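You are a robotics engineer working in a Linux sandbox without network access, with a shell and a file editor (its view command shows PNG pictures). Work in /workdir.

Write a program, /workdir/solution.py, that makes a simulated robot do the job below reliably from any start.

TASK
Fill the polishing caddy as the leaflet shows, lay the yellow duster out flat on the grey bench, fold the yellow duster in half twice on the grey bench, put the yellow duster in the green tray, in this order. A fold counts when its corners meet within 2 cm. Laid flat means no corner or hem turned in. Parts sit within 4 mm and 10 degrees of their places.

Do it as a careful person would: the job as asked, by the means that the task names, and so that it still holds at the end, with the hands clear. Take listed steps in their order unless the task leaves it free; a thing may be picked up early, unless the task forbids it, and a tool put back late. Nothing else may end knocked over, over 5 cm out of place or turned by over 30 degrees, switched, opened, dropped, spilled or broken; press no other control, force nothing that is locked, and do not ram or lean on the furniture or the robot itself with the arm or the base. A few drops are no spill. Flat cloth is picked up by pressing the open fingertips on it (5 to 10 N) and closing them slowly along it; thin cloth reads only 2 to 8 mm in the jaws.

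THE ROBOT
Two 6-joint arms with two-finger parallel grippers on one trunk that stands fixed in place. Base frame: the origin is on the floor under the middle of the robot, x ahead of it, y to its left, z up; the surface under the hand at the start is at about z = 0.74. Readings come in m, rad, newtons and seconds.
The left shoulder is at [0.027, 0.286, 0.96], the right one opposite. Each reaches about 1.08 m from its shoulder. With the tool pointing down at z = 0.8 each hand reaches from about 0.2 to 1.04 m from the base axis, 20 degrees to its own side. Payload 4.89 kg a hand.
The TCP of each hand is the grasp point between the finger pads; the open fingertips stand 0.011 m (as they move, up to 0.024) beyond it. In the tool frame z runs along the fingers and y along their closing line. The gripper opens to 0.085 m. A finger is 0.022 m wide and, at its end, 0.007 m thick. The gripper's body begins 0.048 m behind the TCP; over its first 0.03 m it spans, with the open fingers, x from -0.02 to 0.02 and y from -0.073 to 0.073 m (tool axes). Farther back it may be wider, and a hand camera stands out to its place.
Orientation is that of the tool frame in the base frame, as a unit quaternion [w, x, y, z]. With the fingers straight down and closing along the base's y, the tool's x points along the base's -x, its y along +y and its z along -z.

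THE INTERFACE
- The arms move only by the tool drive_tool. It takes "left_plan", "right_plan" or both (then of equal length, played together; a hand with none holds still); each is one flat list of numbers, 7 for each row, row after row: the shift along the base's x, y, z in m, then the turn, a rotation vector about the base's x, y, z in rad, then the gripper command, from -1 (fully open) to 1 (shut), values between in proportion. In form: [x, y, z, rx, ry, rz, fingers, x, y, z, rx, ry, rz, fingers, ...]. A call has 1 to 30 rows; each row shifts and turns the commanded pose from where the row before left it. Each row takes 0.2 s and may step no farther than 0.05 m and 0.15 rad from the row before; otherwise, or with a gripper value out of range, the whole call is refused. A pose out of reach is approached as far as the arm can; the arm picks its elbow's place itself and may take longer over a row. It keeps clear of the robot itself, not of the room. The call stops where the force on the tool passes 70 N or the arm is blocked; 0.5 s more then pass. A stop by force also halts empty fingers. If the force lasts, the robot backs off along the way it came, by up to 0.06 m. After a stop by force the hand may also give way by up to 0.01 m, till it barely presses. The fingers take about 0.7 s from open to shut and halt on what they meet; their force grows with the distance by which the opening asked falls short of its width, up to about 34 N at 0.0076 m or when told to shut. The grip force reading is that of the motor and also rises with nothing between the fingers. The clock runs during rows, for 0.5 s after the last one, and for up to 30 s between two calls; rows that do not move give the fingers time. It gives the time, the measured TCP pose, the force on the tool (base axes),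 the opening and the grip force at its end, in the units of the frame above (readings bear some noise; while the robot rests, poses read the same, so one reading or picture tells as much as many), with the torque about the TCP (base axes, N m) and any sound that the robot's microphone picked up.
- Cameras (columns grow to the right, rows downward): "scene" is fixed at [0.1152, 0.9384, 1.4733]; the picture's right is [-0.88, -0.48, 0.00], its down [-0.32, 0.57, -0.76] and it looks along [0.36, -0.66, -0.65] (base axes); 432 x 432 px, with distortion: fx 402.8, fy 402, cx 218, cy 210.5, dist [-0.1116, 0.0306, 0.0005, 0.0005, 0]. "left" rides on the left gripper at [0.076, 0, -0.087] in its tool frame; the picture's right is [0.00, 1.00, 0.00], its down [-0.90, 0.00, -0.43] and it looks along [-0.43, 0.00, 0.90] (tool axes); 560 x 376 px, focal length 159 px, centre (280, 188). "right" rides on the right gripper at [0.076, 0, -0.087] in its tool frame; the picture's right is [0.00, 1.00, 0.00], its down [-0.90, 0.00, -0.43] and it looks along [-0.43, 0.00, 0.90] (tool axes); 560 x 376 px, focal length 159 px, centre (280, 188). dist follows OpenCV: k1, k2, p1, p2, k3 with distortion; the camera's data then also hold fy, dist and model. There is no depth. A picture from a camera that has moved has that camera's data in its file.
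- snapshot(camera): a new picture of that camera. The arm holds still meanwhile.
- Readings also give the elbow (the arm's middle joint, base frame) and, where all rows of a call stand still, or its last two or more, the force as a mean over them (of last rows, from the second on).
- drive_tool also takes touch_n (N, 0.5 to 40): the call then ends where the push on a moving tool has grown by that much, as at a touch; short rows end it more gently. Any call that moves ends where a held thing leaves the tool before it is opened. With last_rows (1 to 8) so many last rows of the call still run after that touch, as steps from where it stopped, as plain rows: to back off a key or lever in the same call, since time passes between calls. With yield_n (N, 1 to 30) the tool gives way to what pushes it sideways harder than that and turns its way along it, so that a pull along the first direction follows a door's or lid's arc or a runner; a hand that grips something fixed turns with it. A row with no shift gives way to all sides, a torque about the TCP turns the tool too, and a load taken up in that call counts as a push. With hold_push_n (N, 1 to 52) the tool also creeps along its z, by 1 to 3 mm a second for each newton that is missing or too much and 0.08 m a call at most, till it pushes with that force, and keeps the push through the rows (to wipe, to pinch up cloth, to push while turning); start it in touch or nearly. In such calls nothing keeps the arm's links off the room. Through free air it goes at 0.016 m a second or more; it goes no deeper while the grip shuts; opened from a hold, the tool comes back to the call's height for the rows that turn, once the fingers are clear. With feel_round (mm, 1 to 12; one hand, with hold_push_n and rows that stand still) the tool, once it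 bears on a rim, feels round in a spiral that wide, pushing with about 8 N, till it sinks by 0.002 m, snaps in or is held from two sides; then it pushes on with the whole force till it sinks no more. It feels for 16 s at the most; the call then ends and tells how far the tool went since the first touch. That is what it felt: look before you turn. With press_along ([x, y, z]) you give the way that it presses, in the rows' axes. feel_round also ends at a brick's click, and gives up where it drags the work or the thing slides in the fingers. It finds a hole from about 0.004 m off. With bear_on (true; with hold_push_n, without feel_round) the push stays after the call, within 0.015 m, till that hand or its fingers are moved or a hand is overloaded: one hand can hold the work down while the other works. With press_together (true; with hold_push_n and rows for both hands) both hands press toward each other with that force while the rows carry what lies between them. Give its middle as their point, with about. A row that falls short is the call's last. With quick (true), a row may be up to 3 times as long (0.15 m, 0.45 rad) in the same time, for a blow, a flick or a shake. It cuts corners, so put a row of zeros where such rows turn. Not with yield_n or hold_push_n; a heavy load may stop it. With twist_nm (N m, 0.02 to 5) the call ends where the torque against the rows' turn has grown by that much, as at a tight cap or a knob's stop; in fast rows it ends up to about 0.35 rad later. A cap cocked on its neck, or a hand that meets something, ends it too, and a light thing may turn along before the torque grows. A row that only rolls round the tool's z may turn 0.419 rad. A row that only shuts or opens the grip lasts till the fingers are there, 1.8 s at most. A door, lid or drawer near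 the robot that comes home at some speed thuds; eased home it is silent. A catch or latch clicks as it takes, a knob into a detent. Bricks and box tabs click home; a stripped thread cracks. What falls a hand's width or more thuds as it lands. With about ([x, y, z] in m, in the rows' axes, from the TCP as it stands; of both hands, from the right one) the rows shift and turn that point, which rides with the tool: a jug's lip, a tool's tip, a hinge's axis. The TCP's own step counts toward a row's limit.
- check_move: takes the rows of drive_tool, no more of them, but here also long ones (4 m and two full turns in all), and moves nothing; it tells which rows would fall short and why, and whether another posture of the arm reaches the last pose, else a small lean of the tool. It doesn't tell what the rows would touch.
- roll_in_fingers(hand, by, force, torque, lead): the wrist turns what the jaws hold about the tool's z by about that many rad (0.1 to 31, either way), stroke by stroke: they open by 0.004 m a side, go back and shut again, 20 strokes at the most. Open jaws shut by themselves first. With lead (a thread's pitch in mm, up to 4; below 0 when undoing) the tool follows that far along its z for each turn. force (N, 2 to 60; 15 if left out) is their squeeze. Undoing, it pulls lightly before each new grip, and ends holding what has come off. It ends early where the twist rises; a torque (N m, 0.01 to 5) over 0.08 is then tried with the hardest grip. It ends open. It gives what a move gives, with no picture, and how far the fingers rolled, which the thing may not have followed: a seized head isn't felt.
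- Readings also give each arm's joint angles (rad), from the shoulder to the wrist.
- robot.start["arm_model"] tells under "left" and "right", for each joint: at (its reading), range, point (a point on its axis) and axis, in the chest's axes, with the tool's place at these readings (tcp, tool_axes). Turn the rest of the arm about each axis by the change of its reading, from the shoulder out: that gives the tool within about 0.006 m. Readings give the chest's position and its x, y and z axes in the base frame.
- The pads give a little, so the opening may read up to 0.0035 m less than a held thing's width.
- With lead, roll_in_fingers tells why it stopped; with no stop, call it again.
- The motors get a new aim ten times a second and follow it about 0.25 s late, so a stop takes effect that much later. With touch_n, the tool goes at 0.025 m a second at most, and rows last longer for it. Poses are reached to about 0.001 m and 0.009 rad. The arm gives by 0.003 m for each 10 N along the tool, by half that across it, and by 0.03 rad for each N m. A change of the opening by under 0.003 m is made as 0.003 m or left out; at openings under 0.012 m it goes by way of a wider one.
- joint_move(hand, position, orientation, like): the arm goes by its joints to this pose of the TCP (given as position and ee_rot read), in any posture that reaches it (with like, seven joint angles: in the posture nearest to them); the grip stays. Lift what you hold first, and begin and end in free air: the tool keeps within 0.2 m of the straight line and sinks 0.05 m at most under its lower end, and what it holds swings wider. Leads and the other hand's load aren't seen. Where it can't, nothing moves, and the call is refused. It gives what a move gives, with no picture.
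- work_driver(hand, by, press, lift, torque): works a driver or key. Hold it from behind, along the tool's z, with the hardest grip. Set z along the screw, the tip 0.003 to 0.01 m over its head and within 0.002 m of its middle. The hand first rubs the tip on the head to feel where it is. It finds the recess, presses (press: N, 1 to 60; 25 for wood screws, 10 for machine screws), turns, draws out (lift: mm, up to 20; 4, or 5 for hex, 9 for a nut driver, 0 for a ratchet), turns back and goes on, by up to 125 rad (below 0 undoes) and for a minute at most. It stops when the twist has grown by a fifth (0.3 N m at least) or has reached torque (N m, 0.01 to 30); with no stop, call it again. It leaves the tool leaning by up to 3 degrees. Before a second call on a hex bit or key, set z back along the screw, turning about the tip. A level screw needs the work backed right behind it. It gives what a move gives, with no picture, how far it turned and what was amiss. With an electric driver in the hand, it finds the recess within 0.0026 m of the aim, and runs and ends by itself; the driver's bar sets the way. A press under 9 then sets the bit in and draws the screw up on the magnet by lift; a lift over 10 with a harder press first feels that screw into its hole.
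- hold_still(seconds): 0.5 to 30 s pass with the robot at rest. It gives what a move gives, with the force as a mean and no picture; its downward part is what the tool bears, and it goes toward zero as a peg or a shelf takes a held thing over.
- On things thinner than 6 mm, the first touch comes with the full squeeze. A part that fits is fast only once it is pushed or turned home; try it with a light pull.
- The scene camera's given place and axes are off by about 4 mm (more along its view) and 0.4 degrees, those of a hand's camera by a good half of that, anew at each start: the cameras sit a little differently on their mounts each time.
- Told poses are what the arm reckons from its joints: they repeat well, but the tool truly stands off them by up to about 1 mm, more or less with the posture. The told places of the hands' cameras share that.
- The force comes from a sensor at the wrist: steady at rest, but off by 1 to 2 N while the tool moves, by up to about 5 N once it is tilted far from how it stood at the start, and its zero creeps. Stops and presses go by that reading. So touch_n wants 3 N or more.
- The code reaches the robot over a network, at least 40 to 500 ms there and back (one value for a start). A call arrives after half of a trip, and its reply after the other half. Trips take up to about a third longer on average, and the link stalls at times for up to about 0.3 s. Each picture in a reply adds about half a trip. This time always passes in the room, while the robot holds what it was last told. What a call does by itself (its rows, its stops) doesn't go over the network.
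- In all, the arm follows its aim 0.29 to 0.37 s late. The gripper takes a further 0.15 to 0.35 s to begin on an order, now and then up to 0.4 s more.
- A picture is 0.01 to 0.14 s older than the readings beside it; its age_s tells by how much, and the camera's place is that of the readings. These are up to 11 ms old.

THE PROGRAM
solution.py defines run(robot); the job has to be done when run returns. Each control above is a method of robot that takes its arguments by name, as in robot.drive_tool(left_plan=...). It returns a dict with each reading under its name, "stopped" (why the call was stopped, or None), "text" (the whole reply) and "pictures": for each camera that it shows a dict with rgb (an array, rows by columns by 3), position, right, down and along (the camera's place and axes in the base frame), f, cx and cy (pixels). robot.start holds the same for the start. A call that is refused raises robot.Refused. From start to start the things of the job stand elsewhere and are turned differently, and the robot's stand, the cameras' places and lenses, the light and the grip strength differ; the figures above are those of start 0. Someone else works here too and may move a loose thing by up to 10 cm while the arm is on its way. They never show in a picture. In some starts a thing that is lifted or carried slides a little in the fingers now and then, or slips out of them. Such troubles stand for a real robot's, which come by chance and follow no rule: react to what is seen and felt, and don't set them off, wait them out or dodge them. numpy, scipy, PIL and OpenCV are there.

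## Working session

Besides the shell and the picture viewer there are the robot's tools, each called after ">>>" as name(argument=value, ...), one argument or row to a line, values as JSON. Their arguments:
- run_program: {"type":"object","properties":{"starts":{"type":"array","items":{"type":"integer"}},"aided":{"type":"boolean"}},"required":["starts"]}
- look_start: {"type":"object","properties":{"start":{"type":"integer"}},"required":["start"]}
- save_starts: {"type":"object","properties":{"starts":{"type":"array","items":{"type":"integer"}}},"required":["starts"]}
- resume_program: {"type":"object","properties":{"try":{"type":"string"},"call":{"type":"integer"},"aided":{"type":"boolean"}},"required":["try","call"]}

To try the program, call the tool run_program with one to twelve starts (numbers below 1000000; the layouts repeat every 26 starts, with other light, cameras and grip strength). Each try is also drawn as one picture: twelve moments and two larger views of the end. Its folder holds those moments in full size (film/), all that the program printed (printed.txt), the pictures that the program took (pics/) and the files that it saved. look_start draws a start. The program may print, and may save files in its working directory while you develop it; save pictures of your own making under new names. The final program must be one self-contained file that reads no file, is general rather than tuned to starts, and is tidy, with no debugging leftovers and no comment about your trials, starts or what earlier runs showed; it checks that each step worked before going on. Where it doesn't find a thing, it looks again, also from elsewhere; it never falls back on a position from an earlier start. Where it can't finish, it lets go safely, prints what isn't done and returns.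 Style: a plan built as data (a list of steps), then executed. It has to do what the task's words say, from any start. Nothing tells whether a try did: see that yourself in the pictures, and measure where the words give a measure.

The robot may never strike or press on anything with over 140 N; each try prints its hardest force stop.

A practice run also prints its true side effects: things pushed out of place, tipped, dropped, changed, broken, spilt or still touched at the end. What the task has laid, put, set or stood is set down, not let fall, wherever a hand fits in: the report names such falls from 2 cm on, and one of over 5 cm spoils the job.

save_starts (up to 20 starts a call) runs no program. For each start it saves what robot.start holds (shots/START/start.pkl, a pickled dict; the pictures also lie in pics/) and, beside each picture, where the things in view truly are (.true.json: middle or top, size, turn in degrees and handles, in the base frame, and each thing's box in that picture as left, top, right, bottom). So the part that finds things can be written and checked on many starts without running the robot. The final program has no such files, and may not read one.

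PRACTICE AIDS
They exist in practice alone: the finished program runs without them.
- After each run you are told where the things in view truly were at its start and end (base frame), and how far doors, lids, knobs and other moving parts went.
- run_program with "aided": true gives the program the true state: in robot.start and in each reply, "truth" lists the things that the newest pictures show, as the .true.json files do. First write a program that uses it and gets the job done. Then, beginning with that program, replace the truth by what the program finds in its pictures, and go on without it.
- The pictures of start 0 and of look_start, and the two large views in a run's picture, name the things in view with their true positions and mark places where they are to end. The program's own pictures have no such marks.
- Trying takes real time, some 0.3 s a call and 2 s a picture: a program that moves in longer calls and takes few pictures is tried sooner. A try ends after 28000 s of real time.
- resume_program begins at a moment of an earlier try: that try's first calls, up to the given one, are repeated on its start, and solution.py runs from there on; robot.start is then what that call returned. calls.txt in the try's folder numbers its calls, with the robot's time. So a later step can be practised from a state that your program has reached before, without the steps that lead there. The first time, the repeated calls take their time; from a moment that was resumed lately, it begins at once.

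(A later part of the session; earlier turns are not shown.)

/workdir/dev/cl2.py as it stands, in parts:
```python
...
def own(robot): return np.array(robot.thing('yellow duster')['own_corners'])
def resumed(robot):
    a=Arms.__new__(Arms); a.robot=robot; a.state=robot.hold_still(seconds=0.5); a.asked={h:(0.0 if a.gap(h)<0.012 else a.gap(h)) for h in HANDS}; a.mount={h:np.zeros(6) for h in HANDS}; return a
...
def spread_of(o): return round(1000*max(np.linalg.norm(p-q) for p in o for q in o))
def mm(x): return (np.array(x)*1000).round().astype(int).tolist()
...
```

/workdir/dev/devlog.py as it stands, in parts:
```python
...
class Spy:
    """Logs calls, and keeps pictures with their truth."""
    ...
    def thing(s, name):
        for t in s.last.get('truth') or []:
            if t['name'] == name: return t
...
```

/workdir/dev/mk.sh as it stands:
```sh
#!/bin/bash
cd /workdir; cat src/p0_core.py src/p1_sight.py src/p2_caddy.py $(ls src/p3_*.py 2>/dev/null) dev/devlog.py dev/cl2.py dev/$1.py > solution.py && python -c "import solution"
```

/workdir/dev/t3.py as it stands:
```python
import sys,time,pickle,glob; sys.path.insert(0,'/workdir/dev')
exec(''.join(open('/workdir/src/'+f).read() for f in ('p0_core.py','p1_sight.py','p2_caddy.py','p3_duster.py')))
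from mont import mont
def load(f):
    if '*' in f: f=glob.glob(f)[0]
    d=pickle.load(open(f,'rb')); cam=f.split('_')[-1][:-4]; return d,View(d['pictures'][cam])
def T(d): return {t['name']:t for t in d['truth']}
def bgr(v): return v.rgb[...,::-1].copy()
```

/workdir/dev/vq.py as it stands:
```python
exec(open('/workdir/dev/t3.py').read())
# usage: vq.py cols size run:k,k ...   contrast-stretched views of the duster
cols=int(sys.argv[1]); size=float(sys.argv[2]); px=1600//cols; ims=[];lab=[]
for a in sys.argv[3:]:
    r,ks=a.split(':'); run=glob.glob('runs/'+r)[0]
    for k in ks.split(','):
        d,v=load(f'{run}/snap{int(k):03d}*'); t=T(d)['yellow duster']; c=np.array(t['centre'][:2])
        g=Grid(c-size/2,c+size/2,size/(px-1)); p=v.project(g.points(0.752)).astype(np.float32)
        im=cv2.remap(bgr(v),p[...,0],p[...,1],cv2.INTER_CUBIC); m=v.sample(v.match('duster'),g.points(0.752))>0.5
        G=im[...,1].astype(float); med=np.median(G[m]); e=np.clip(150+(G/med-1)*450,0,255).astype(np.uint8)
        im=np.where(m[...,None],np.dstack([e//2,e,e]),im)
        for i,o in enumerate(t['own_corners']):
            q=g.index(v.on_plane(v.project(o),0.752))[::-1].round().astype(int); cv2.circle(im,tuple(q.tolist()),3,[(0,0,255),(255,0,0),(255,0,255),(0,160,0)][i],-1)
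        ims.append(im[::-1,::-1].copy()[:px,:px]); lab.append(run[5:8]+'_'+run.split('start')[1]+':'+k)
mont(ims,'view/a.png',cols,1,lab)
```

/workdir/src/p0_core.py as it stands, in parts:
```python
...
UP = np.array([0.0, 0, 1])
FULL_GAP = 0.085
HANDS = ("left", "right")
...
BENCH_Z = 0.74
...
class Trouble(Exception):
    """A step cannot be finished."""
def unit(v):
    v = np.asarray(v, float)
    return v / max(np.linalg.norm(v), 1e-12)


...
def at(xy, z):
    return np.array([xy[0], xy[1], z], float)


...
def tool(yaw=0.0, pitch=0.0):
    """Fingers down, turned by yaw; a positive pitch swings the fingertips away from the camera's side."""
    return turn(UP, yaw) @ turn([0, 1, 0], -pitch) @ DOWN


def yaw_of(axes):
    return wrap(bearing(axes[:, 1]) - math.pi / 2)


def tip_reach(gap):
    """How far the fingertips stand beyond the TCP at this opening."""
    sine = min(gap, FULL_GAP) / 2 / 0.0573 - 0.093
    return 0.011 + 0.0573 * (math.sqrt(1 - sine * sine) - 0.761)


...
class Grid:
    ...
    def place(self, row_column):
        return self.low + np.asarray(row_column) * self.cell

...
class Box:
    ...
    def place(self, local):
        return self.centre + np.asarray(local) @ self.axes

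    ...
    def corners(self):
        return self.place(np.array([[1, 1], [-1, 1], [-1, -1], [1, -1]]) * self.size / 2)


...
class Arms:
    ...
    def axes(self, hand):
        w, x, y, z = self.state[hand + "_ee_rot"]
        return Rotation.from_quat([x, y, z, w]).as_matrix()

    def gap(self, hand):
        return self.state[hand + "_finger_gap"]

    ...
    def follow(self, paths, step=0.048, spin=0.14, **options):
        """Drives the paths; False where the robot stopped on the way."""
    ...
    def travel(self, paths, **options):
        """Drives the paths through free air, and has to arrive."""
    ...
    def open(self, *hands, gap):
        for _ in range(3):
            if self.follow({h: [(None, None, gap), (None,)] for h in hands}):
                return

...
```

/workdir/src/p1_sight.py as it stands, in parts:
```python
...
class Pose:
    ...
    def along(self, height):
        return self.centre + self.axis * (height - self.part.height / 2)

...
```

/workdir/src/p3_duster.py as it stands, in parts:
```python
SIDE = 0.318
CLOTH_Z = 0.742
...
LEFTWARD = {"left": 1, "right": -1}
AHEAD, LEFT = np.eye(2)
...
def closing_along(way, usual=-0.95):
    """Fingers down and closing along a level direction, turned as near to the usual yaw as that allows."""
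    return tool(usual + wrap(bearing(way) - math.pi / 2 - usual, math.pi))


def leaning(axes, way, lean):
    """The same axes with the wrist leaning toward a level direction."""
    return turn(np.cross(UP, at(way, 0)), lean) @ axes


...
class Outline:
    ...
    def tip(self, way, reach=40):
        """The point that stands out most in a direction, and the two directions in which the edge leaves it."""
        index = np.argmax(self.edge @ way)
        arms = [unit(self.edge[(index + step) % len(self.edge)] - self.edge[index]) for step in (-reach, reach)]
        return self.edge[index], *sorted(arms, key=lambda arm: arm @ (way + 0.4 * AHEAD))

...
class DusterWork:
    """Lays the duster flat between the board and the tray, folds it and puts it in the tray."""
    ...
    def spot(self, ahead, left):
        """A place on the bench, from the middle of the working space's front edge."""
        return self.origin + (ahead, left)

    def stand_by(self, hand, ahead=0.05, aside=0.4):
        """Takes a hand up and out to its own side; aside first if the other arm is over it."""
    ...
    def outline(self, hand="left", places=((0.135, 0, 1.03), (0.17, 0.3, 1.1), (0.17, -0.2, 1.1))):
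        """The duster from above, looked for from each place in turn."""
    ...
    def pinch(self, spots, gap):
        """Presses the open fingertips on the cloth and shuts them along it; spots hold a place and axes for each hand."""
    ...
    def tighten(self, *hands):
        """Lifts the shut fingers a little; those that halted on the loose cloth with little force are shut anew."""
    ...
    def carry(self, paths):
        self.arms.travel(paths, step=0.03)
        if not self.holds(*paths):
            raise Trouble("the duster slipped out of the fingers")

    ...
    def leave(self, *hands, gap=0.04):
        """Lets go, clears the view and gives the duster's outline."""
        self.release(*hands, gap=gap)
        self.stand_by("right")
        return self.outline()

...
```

>>> resume_program(
  try="041_start11",
  call=210,
  aided=true,
)

```text
start 11: the program ran to its end; ended at 646 s after 94 calls; force stops 0; side effects: none; picture: runs/083_start11/film.png
truly, at the start (base frame, m): green wax tin middle [0.564, -0.113, 0.767], turned 115.0 degrees; steel wool roll middle [0.527, -0.213, 0.773], turned -90.0 degrees; red touch-up pot middle [0.505, -0.281, 0.769], turned 140.0 degrees; cream touch-up pot middle [0.5, -0.404, 0.756], turned -1.0 degrees; blue polish bottle middle [0.635, -0.171, 0.797], turned -71.0 degrees; orange oil bottle middle [0.572, -0.361, 0.795], turned 58.0 degrees; round dusting brush middle [0.61, -0.31, 0.801], turned -90.0 degrees; yellow duster middle [0.645, 0.101, 0.762], its own corners [[0.706, 0.128, 0.744], [0.728, 0.044, 0.742], [0.65, 0.128, 0.789], [0.571, 0.176, 0.746]], 20% lying open; grey bench top [0.845, 0.1, 0.74], turned -90.0 degrees; duster tray top [0.655, 0.464,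 0.744], turned -92.0 degrees; caddy board middle [0.655, -0.23, 0.751], turned -90.0 degrees; polishing caddy middle [0.74, -0.23, 0.761], turned -90.0 degrees
truly, at the end (base frame, m): green wax tin middle [0.564, -0.113, 0.767], turned 115.0 degrees; steel wool roll middle [0.527, -0.213, 0.773], turned -90.0 degrees; red touch-up pot middle [0.505, -0.281, 0.769], turned 140.0 degrees; cream touch-up pot middle [0.5, -0.404, 0.756], turned -1.0 degrees; blue polish bottle middle [0.635, -0.171, 0.797], turned -71.0 degrees; orange oil bottle middle [0.572, -0.361, 0.795], turned 58.0 degrees; round dusting brush middle [0.61, -0.31, 0.801], turned -90.0 degrees; yellow duster middle [0.584, 0.081, 0.753], its own corners [[0.667, 0.119, 0.741], [0.666, 0.133, 0.741], [0.639, -0.008, 0.741], [0.61, -0.002, 0.749]], 23% lying open; grey bench top [0.845, 0.1, 0.74], turned -90.0 degrees; duster tray top [0.655, 0.464, 0.744], turned -92.0 degrees; caddy board middle [0.655, -0.23, 0.751], turned -90.0 degrees; polishing caddy middle [0.74, -0.23, 0.761], turned -90.0 degrees; caddy leaflet middle [0.986, 0.111, 0.873], turned -104.0 degrees
-- 0.085 0.005 7 6 0 box [161, 318] True corners [[82, 154], [79, 156], [77, -160], [77, -162]] top 0.75
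   pinched 0.0048 0.0033 moved [[3, -36], [0, -27], [-24, 32], [-15, 29]] snap 2
-- 0.085 0.005 14 6 0 box [168, 312] False corners [[77, 146], [70, 156], [66, -157], [73, -160]] top 0.764
   pinched 0.0044 0.0033 moved [[-1, -40], [-1, -30], [-5, 31], [-6, 31]] snap 4
-- 0.085 0.005 4 6 0 box [176, 302] False corners [[56, 153], [66, 137], [61, -154], [67, -154]] top 0.771
   pinched 0.004 0.004 moved [[-2, -37], [-4, -39], [11, 33], [9, 33]] snap 6
-- 0.085 0.005 7 5 0.018 box [170, 274] False corners [[63, 137], [73, 119], [67, -139], [72, -138]] top 0.773
   pinched 0.0079 0.0084 moved [[-3, -44], [-5, -45], [9, 41], [8, 40]] snap 8
-- 0.085 0.005 7 1 0 box [160, 215] False corners [[72, 107], [81, 89], [73, -109], [78, -108]] top 0.772
   pinched 0.0088 0.0088 moved [[-3, -27], [-7, -24], [3, 27], [4, 27]] snap 10
-- 0.085 0.012 7 5 0.018 box [162, 208] False corners [[80, 88], [73, 104], [77, -104], [83, -100]] top 0.77
   pinched 0.0068 0.0068 moved [[-9, -44], [-6, -43], [6, 24], [5, 23]] snap 12
-- 0.085 0.005 22 6 0 box [166, 166] False corners [[76, 67], [70, 82], [79, -83], [85, -81]] top 0.784
   pinched 0.0084 0.0064 moved [[-14, -27], [-11, -31], [-24, 16], [-3, 16]] snap 14
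-- 0.085 0.0 7 6 0 box [170, 157] False corners [[73, 65], [70, 78], [65, -82], [88, -70]] top 0.78
   pinched 0.0084 0.0079 moved [[-13, -17], [-17, -19], [-4, 33], [-10, 13]] snap 16
[173, 143] [[75, 58], [70, 71], [53, -74], [83, -72]]
```

```bash
cd /workdir && python dev/vq.py 4 0.36 '083_*:1,3,5,7' && cat runs/083_start11/log.txt | sed -n 1,22p | cut -c1-230
```

```text
#1 t=456.5 real=1 hold_still {'seconds': 0.5} 
#2 t=457.4 real=3 drive_tool {'right_plan': 1} right:p=[0.495, -0.3031, 1.0007] F=[0.0, 1.1, 0.1] gap=0.0851 gf=0.1
#3 t=458.2 real=4 drive_tool {'left_plan': 1} left:p=[0.6566, 0.0969, 1.0301] F=[0.3, 0.0, 1.0] gap=0.0851 gf=0.1
#4 t= real=5 snapshot {'camera': 'left'}  snap001 open=0.52 top=0.75 own=[[0.661, 0.253, 0.741], [0.658, 0.255, 0.741], [0.66, -0.063, 0.741], [0.66, -0.061, 0.748]]
#5 t=460.5 real=9 drive_tool {'left_plan': 7} left:p=[0.5849, 0.0952, 0.7671] F=[0.3, -0.3, 1.5] gap=0.0851 gf=0.2
#6 t=462.1 real=14 drive_tool {'left_plan': 1, 'touch_n': 4} left:p=[0.5865, 0.0958, 0.7528] F=[-0.4, 0.1, 2.9] gap=0.0851 gf=0.3 STOP stopped in row 1 (left hand): the force on the tool changed by as much as was asked; the comman
#7 t=471.2 real=61 drive_tool {'left_plan': 10, 'hold_push_n': 7} left:p=[0.5865, 0.0951, 0.7659] F=[-0.1, -1.2, 6.1] gap=0.0048 gf=5.8
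#8 t=473.9 real=73 drive_tool {'left_plan': 7} left:p=[0.5862, 0.0953, 0.7773] F=[0.5, 0.3, 0.6] gap=0.0033 gf=35.9
#9 t= real=74 snapshot {'camera': 'left'}  snap002 open=0.39 top=0.782 own=[[0.664, 0.217, 0.741], [0.658, 0.228, 0.741], [0.645, -0.034, 0.741], [0.636, -0.029, 0.75]]
#10 t=475.4 real=82 drive_tool {'left_plan': 1, 'touch_n': 4} left:p=[0.5868, 0.0954, 0.7662] F=[0.5, -0.2, 2.6] gap=0.0033 gf=35.8 STOP stopped in row 1 (left hand): the force on the tool changed by as much as was asked; the comm
#11 t=480.5 real=106 drive_tool {'left_plan': 11, 'hold_push_n': 7} left:p=[0.5856, 0.0956, 0.7528] F=[-0.4, 0.2, 3.6] gap=0.0851 gf=0.8
#12 t=481.8 real=111 drive_tool {'left_plan': 3} left:p=[0.586, 0.0957, 0.8797] F=[0.5, 0.1, 0.1] gap=0.0847 gf=0.1
#13 t=482.9 real=112 drive_tool {'left_plan': 2} left:p=[0.5858, 0.0957, 0.9502] F=[0.4, -0.2, 0.5] gap=0.0847 gf=0.0
#14 t=484.1 real=114 drive_tool {'left_plan': 3} left:p=[0.6563, 0.097, 1.0294] F=[0.0, -0.4, 0.5] gap=0.0847 gf=0.1
#15 t= real=115 snapshot {'camera': 'left'}  snap003 open=0.48 top=0.764 own=[[0.662, 0.244, 0.741], [0.656, 0.254, 0.741], [0.639, -0.061, 0.741], [0.632, -0.058, 0.748]]
#16 t=486.4 real=118 drive_tool {'left_plan': 7} left:p=[0.5808, 0.0994, 0.7665] F=[0.4, -0.1, 1.6] gap=0.0847 gf=0.0
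#17 t=488.0 real=124 drive_tool {'left_plan': 1, 'touch_n': 4} left:p=[0.5808, 0.1002, 0.7529] F=[0.8, -0.4, 3.0] gap=0.0851 gf=0.4 STOP stopped in row 1 (left hand): the force on the tool changed by as much as was asked; the comm
#18 t=498.1 real=174 drive_tool {'left_plan': 10, 'hold_push_n': 14} left:p=[0.5823, 0.0994, 0.7658] F=[1.2, 0.0, 13.7] gap=0.0044 gf=7.8
#19 t=500.1 real=184 drive_tool {'left_plan': 7} left:p=[0.5812, 0.1001, 0.7736] F=[0.3, -0.1, 0.6] gap=0.0033 gf=35.5
#20 t= real=185 snapshot {'camera': 'left'}  snap004 open=0.37 top=0.783 own=[[0.661, 0.204, 0.741], [0.655, 0.224, 0.742], [0.633, -0.03, 0.741], [0.627, -0.027, 0.748]]
#21 t=501.5 real=191 drive_tool {'left_plan': 1, 'touch_n': 4} left:p=[0.5815, 0.0999, 0.7665] F=[0.1, -0.6, 3.1] gap=0.0033 gf=36.0 STOP stopped in row 1 (left hand): the force on the tool changed by as much as was asked; the com
#22 t=506.2 real=213 drive_tool {'left_plan': 11, 'hold_push_n': 7} left:p=[0.5811, 0.1001, 0.7527] F=[-0.3, 0.6, 5.2] gap=0.0851 gf=1.0
```

View /workdir/view/a.png

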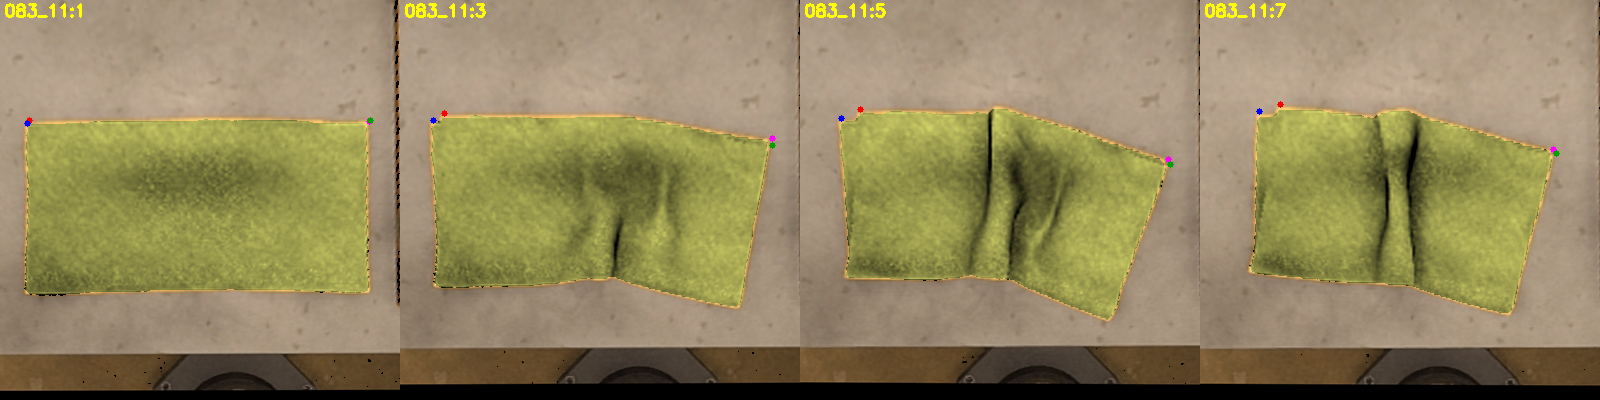

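```bash
cd /workdir && for d in runs/04[6-9]_start11 runs/05[0-4]_start11 runs/083*; do echo "$d $(stat -c '%y' $d/log.txt | cut -c12-19) $(tail -1 $d/log.txt | grep -o 'real=[0-9]*')"; done; nproc; for f in dev/exp2[0-9].py; do grep -l gathered $f; done; grep -l gathered dev/exp*.py | head -1 | xargs cat | cut -c1-260
```

```text
runs/046_start11 14:45:28 real=86
runs/047_start11 14:56:40 real=100
runs/048_start11 14:59:05 real=98
runs/049_start11 15:01:22 real=93
runs/050_start11 15:04:20 real=128
runs/051_start11 15:11:08 real=172
runs/052_start11 15:13:17 real=74
runs/053_start11 15:17:14 real=181
runs/054_start11 15:19:17 real=74
runs/083_start11 00:39:46 real=766
2
dev/exp21.py
def rel(robot,a,tag,hand='left'):
    robot.snapshot(camera=hand); o=own(robot); t=robot.thing('yellow duster')
    print(tag,'spread',spread_of(o),mm(o-(a.place(hand) if tag=='hover' else o.mean(0))),'top',t['top_z'],'gap',a.gap(hand)); return o
VARS=[(0.085,0.028,7,0.005),(0.066,0.0,7,0.005),(0.085,0.04,5,0.005),(0.075,0.018,7,-0.02)]
def run(robot):
    robot=Spy(robot); a=resumed(robot); d=DusterWork(a,None); h='left'
    d.origin=np.array([0.445,0.097 if 'start11' in os.getcwd() else 0.2])
    gap,stop,push,dx=VARS[(RUN-47)%len(VARS)]; print(gap,stop,push,dx)
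    d.stand_by('right')
    box=d.outline().box; o0=own(robot); xy=box.place((dx,-0.0015)); s=d.spot(0.14,-0.165); axes=closing_along(box.axes[1])
    a.move(h,(at(xy,0.88),axes,gap),(at(xy,0.756+tip_reach(gap)),))
    a.go(h,(at(xy,BENCH_Z+0.005),),touch_n=4)
    a.go(h,(None,),(None,),*[(None,None,g) for g in np.linspace(gap,stop,math.ceil((gap-stop)/0.015)+1)],(None,),(None,),hold_push_n=push)
    robot.snapshot(camera=h); print('gathered',mm(own(robot)-o0),a.gap(h),robot.thing('yellow duster')['top_z'])
    if stop: a.go(h,(at(xy,0.745+tip_reach(0)),),(None,),(None,None,0.0),(None,))
    d.tighten(h)
    robot.snapshot(camera=h); print('pinched',mm(own(robot)-o0),a.gap(h))
    touch = 0.898
    def P(run,z,lean): return (at(s+LEFT*run,z),leaning(closing_along(LEFT),LEFT,lean))
    d.carry({h:[(at(xy,0.86),),(at((xy+s)/2,touch+0.02),)]+[P(0,touch+0.018,0.2)]*4}); rel(robot,a,'hover')
    d.carry({h:[P(*q) for q in [(0.05, touch - 0.024, 0.2), (0.12, touch - 0.034, 0.3), (0.22, 0.785, 0.6), (0.245, 0.773, 0.6)]]})
    d.release(h,gap=0.022); d.outline(); rel(robot,a,'end')
```

```bash
cd /workdir && for d in runs/065_*; do awk -v d=$d '/> fold_again/{f=1} f&&/hold_push_n/{match($0,/gap=[0-9.]+ gf=[0-9.-]+/); a=substr($0,RSTART,RLENGTH); getline; match($0,/gap=[0-9.]+ gf=[0-9.-]+/); b=substr($0,RSTART,RLENGTH)} f&&/= fold_again/{match($0,/\[[0-9, ]+\]/); print d, a, "->", b, substr($0,RSTART,RLENGTH); f=0}' $d/log.txt; done; for d in runs/04[789]_start11 runs/05[0-4]_start11; do echo $d $(grep -A3 hold_push $d/log.txt | grep -o 'gap=[0-9.]* gf=[0-9.-]*' | head -4); done;  grep -A1 hold_push runs/083_start11/log.txt | grep -o 'gap=0.00[0-9.]* gf=[0-9.-]*' | tr '\n' ';'
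```

```text
runs/065_start32 gap=0.006 gf=3.0 -> gap=0.0036 gf=20.0 [6, 6, 7, 20, 20, 23]
runs/065_start32 gap=0.0064 gf=3.6 -> gap=0.0032 gf=17.2 [11, 14, 19, 27, 28, 34]
runs/065_start35 gap=0.0061 gf=15.8 -> gap=0.004 gf=21.6 [5, 10, 10, 11, 14, 17]
runs/065_start35 gap=0.0061 gf=3.8 -> gap=0.004 gf=21.9 [6, 11, 13, 13, 14, 15]
runs/065_start37 gap=0.008 gf=9.8 -> gap=0.0035 gf=27.5 [2, 9, 10, 10, 11, 11]
runs/065_start39 gap=0.0072 gf=14.8 -> gap=0.0043 gf=21.3 [3, 5, 5, 9, 9, 10]
runs/065_start41 gap=0.0067 gf=18.7 -> gap=0.0035 gf=40.6 [5, 16, 16, 26, 28, 41]
runs/065_start45 gap=0.0038 gf=20.9 -> gap=0.0038 gf=20.6 [3, 7, 8, 9, 16, 17]
runs/065_start48 gap=0.0064 gf=3.2 -> gap=0.004 gf=15.7 [3, 8, 8, 9, 17, 17]
runs/065_start49 gap=0.0064 gf=4.5 -> gap=0.0032 gf=24.2 [5, 27, 32, 41, 41, 43]
runs/065_start51 gap=0.0104 gf=30.5 -> gap=0.0072 gf=20.1 [20, 116, 121, 128, 133, 147]
runs/047_start11 gap=0.0264 gf=2.2 gap=0.0055 gf=26.9 gap=0.0048 gf=24.1
runs/048_start11 gap=0.0044 gf=5.1 gap=0.0033 gf=36.3
runs/049_start11 gap=0.0392 gf=2.2 gap=0.004 gf=36.0 gap=0.004 gf=36.0
runs/050_start11 gap=0.0161 gf=1.6 gap=0.0059 gf=6.0 gap=0.0048 gf=31.5
runs/051_start11 gap=0.0035 gf=5.6 gap=0.0029 gf=36.1 gap=0.0029 gf=35.8
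runs/052_start11 gap=0.0048 gf=36.3 gap=0.0048 gf=36.0 gap=0.0048 gf=36.1
runs/053_start11 gap=0.0035 gf=4.7 gap=0.0029 gf=36.0 gap=0.0029 gf=36.1
runs/054_start11 gap=0.0048 gf=36.3 gap=0.0048 gf=36.0 gap=0.0048 gf=36.1
gap=0.0048 gf=5.8;gap=0.0033 gf=35.9;gap=0.0044 gf=7.8;gap=0.0033 gf=35.5;gap=0.004 gf=4.0;gap=0.004 gf=3.8;gap=0.0079 gf=30.9;gap=0.0088 gf=35.6;gap=0.0088 gf=35.6;gap=0.0068 gf=21.2;gap=0.0084 gf=35.2;gap=0.0064 gf=27.5;gap=0.0084 gf=20.2;gap=0.0079 gf=19.5;
```

```bash
cd /workdir && cat > dev/cl3.py <<'EOF'
def hang_and_lay(d,starts,way,touch,axes=None):
    a=d.arms; axes=axes or {h:closing_along(way) for h in starts}
    profile=[(0,touch+0.018,0.2)]*4+[(0.05,touch-0.024,0.2),(0.12,touch-0.034,0.3),(0.22,0.785,0.6),(0.245,0.773,0.6)]
    d.carry({h:[(at(a.place(h),0.86),),(at((a.place(h)[:2]+starts[h])/2,touch+0.02),)]+[(at(starts[h]+way*run,z),leaning(axes[h],way,lean)) for run,z,lean in profile] for h in starts})
def foldB(d,dx=0.005,dy=-0.004):
    box=d.outline().box
    if not d.pinch({'left':(box.place((dx,dy)),closing_along(box.axes[1]))},FULL_GAP): raise Trouble('no pinch')
    hang_and_lay(d,{'left':d.spot(0.16,-0.165)},LEFT,CLOTH_Z+SIDE/2-0.003)
    return d.leave('left',gap=0.022)
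def near_ends(shape):
    return {h:shape.tip(-AHEAD+LEFT*LEFTWARD[h])[0] for h in HANDS}
def curtain(d,shape,gap=0.034,splay=0.4,inset=0.017,out=0.008):
    a=d.arms; ends=near_ends(shape); along=unit(ends['left']-ends['right']); way=np.array([-along[1],along[0]])
    P={}
    for h in HANDS:
        xy=ends[h]-along*LEFTWARD[h]*inset
        near=shape.edge[np.abs((shape.edge-xy)@along)<0.012]; xy=xy+way*((near-xy)@way).max()
        ax=leaning(leaning(closing_along(way,-LEFTWARD[h]*math.pi/2),along*LEFTWARD[h],splay),way,0.15)
        P[h]=(at(xy+way*(out-gap/2),BENCH_Z+0.011*math.sin(splay))-ax[:,2]*tip_reach(gap),ax)
    a.travel({h:[(p+at(along*LEFTWARD[h]*0.05,0.16),ax,gap),(p+0.05*UP,),(p+0.025*UP,)] for h,(p,ax) in P.items()})
    a.follow({h:[(p-0.005*UP,)] for h,(p,ax) in P.items()},touch_n=4); print('touch',[mm(a.place(h)-P[h][0]) for h in HANDS])
    a.follow({h:[(None,),(None,),*[(a.place(h)-at(way,0)*(gap-g)/2,None,g) for g in np.linspace(gap,0,4)],(None,)] for h in HANDS},hold_push_n=7)
    ok=d.tighten(*HANDS); print('gaps',[(a.gap(h),a.state[h+'_grasp_force']) for h in HANDS])
    if not ok: return d.leave(*HANDS)
    span=np.linalg.norm(a.place('left')-a.place('right'))-0.002
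    hang_and_lay(d,{h:d.spot(0.305,LEFTWARD[h]*span/2) for h in HANDS},-AHEAD,CLOTH_Z+SIDE/2+0.002,{h:leaning(tool(-LEFTWARD[h]*math.pi/2),LEFT*LEFTWARD[h],splay) for h in HANDS})
    a.open(*HANDS,gap=0.022); back={h:a.place(h)-0.04*a.axes(h)[:,2] for h in HANDS}
    a.follow({h:[(back[h],),(at(back[h][:2]+LEFT*LEFTWARD[h]*0.07,0.9),tool(yaw_of(a.axes(h))))] for h in HANDS},step=0.03)
    d.stand_by('right'); return d.outline()
def tell(robot,tag,s):
    o=own(robot); z=np.argsort(o[:,2]); print(tag,'t',round(robot.rd['time']),'call',robot.n,'snap',robot.k,'spread',spread_of(o),mm((o-o.mean(0))[z]),'top',robot.thing('yellow duster')['top_z'],'box',mm(s.box.size),mm(np.linalg.norm(s.edge-s.box.corners()[:,None],axis=-1).min(1)))
EOF
cat > dev/exp41.py <<'EOF'
def run(robot):
    robot=Spy(robot); a=resumed(robot); d=DusterWork(a,None)
    d.origin=np.array([0.445,0.097]); d.stand_by('right')
    s=foldB(d); tell(robot,'B',s)
    for _ in range(2):
        s=curtain(d,s); tell(robot,'curtain',s)
EOF
sed -i 's#dev/cl2.py dev/\$1.py#dev/cl2.py dev/cl3.py dev/$1.py#' dev/mk.sh; bash dev/mk.sh exp41
```

```text
(no output)
```

>>> resume_program(
  try="041_start11",
  call=210,
  aided=true,
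)

```text
start 11: the program ran to its end; ended at 544 s after 39 calls; force stops 0; side effects: none; picture: runs/084_start11/film.png
truly, at the start (base frame, m): green wax tin middle [0.564, -0.113, 0.767], turned 115.0 degrees; steel wool roll middle [0.527, -0.213, 0.773], turned -90.0 degrees; red touch-up pot middle [0.505, -0.281, 0.769], turned 140.0 degrees; cream touch-up pot middle [0.5, -0.404, 0.756], turned -1.0 degrees; blue polish bottle middle [0.635, -0.171, 0.797], turned -71.0 degrees; orange oil bottle middle [0.572, -0.361, 0.795], turned 58.0 degrees; round dusting brush middle [0.61, -0.31, 0.801], turned -90.0 degrees; yellow duster middle [0.645, 0.101, 0.762], its own corners [[0.706, 0.128, 0.744], [0.728, 0.044, 0.742], [0.65, 0.128, 0.789], [0.571, 0.176, 0.746]], 20% lying open; grey bench top [0.845, 0.1, 0.74], turned -90.0 degrees; duster tray top [0.655, 0.464, 0.744], turned -92.0 degrees; caddy board middle [0.655, -0.23, 0.751], turned -90.0 degrees; polishing caddy middle [0.74, -0.23, 0.761], turned -90.0 degrees
truly, at the end (base frame, m): green wax tin middle [0.564, -0.113, 0.767], turned 115.0 degrees; steel wool roll middle [0.527, -0.213, 0.773], turned -90.0 degrees; red touch-up pot middle [0.505, -0.281, 0.769], turned 140.0 degrees; cream touch-up pot middle [0.5, -0.404, 0.756], turned -1.0 degrees; blue polish bottle middle [0.635, -0.171, 0.797], turned -71.0 degrees; orange oil bottle middle [0.572, -0.361, 0.795], turned 58.0 degrees; round dusting brush middle [0.61, -0.31, 0.801], turned -90.0 degrees; yellow duster middle [0.593, 0.134, 0.748], its own corners [[0.67, 0.199, 0.741], [0.609, 0.223, 0.741], [0.66, -0.001, 0.741], [0.625, -0.005, 0.749]], 38% lying open; grey bench top [0.845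, 0.1, 0.74], turned -90.0 degrees; duster tray top [0.655, 0.464, 0.744], turned -92.0 degrees; caddy board middle [0.655, -0.23, 0.751], turned -90.0 degrees; polishing caddy middle [0.74, -0.23, 0.761], turned -90.0 degrees; caddy leaflet middle [0.986, 0.111, 0.873], turned -104.0 degrees
B t 486 call 15 snap 2 spread 46 [[7, -4, -4], [19, 15, -1], [-3, -8, -1], [-23, -3, 7]] top 0.773 box [177, 164] [18, 13, 9, 16]
touch [[1, 0, 3], [-1, -1, 3]]
gaps [(0.002, 35.9), (0.0024, 36.2)]
curtain t 515 call 27 snap 3 spread 132 [[-4, 44, -2], [-38, 60, -2], [32, -52, -2], [10, -53, 6]] top 0.795 box [179, 228] [35, 55, 6, 23]
touch [[0, 0, 3], [1, 0, 3]]
gaps [(0.002, 36.2), (0.0024, 35.4)]
curtain t 544 call 39 snap 4 spread 230 [[29, 95, -2], [-32, 119, -2], [19, -105, -2], [-16, -109, 6]] top 0.777 box [171, 274] [35, 72, 15, 16]
```

```bash
cd /workdir; python dev/vq.py 4 0.32 '084_*:1,2,3,4'; sed -n 15,28p runs/084_start11/log.txt | cut -c1-250
```

```text
#15 t= real=151 snapshot {'camera': 'left'}  snap002 open=0.27 top=0.773 own=[[0.693, 0.058, 0.744], [0.681, 0.039, 0.741], [0.671, 0.035, 0.744], [0.651, 0.04, 0.752]]
#16 t=490.3 real=160 drive_tool {'left_plan': 17, 'right_plan': 17} left:p=[0.529, 0.1882, 0.7902] F=[0.6, 0.2, 0.6] gap=0.0343 gf=0.1 right:p=[0.5182, 0.062, 0.7909] F=[0.4, 0.8, -1.3] gap=0.0343 gf=0.0
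#17 t=492.2 real=172 drive_tool {'left_plan': 1, 'right_plan': 1, 'touch_n': 4} left:p=[0.5293, 0.1879, 0.7683] F=[0.7, 1.1, 0.9] gap=0.0343 gf=0.0 right:p=[0.5181, 0.0613, 0.7686] F=[0.4, 0.6, -0.7] gap=0.0343 gf=0.0 STOP stopped in row 1 (left hand
#18 t=494.3 real=189 drive_tool {'left_plan': 7, 'right_plan': 7, 'hold_push_n': 7} left:p=[0.5458, 0.1861, 0.7682] F=[-1.6, -1.4, 5.6] gap=0.0029 gf=36.1 right:p=[0.5362, 0.0622, 0.7691] F=[-2.5, 3.3, 7.0] gap=0.0024 gf=35.6
#19 t=496.4 real=206 drive_tool {'left_plan': 7, 'right_plan': 7} left:p=[0.5461, 0.1862, 0.7804] F=[0.6, -0.5, -0.1] gap=0.002 gf=35.9 right:p=[0.5355, 0.061, 0.7796] F=[0.2, 1.3, -1.9] gap=0.0024 gf=36.2
#20 t=502.4 real=260 drive_tool {'left_plan': 27, 'right_plan': 27} left:p=[0.5054, 0.1592, 0.7737] F=[1.7, -0.1, -1.6] gap=0.002 gf=36.0 right:p=[0.5052, 0.0356, 0.7735] F=[1.8, 1.8, -1.4] gap=0.0024 gf=36.0
#21 t=504.1 real=269 drive_tool {'left_plan': 2, 'right_plan': 2} left:p=[0.5054, 0.1592, 0.7736] F=[1.8, -0.2, -1.5] gap=0.022 gf=0.1 right:p=[0.5051, 0.0356, 0.7736] F=[1.7, 1.5, -1.5] gap=0.0224 gf=0.1
#22 t=506.4 real=276 drive_tool {'left_plan': 8, 'right_plan': 8} left:p=[0.4838, 0.2452, 0.8995] F=[0.8, -0.6, 0.4] gap=0.022 gf=0.0 right:p=[0.4842, -0.051, 0.9006] F=[0.1, 1.0, -0.2] gap=0.0224 gf=0.0
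#23 t=507.4 real=278 drive_tool {'right_plan': 2} right:p=[0.484, -0.0509, 0.9498] F=[0.1, 1.0, -0.2] gap=0.0224 gf=0.1
#24 t=510.5 real=283 drive_tool {'right_plan': 12} right:p=[0.4948, -0.3028, 0.9995] F=[0.2, 1.4, 0.2] gap=0.0851 gf=0.0
#25 t=511.6 real=285 drive_tool {'left_plan': 2} left:p=[0.484, 0.2451, 0.9506] F=[-0.4, 0.0, 0.0] gap=0.022 gf=0.0
#26 t=514.8 real=290 drive_tool {'left_plan': 12} left:p=[0.6561, 0.0972, 1.0298] F=[0.5, -0.2, 0.1] gap=0.0851 gf=0.0
#27 t= real=290 snapshot {'camera': 'left'}  snap003 open=0.31 top=0.795 own=[[0.628, 0.116, 0.741], [0.594, 0.133, 0.741], [0.664, 0.021, 0.741], [0.642, 0.02, 0.749]]
#28 t=519.1 real=296 drive_tool {'left_plan': 17, 'right_plan': 17} left:p=[0.5153, 0.1904, 0.791] F=[0.8, 0.5, 0.5] gap=0.0343 gf=0.1 right:p=[0.5098, 0.0348, 0.7905] F=[0.2, 0.4, -1.0] gap=0.0341 gf=0.1
```

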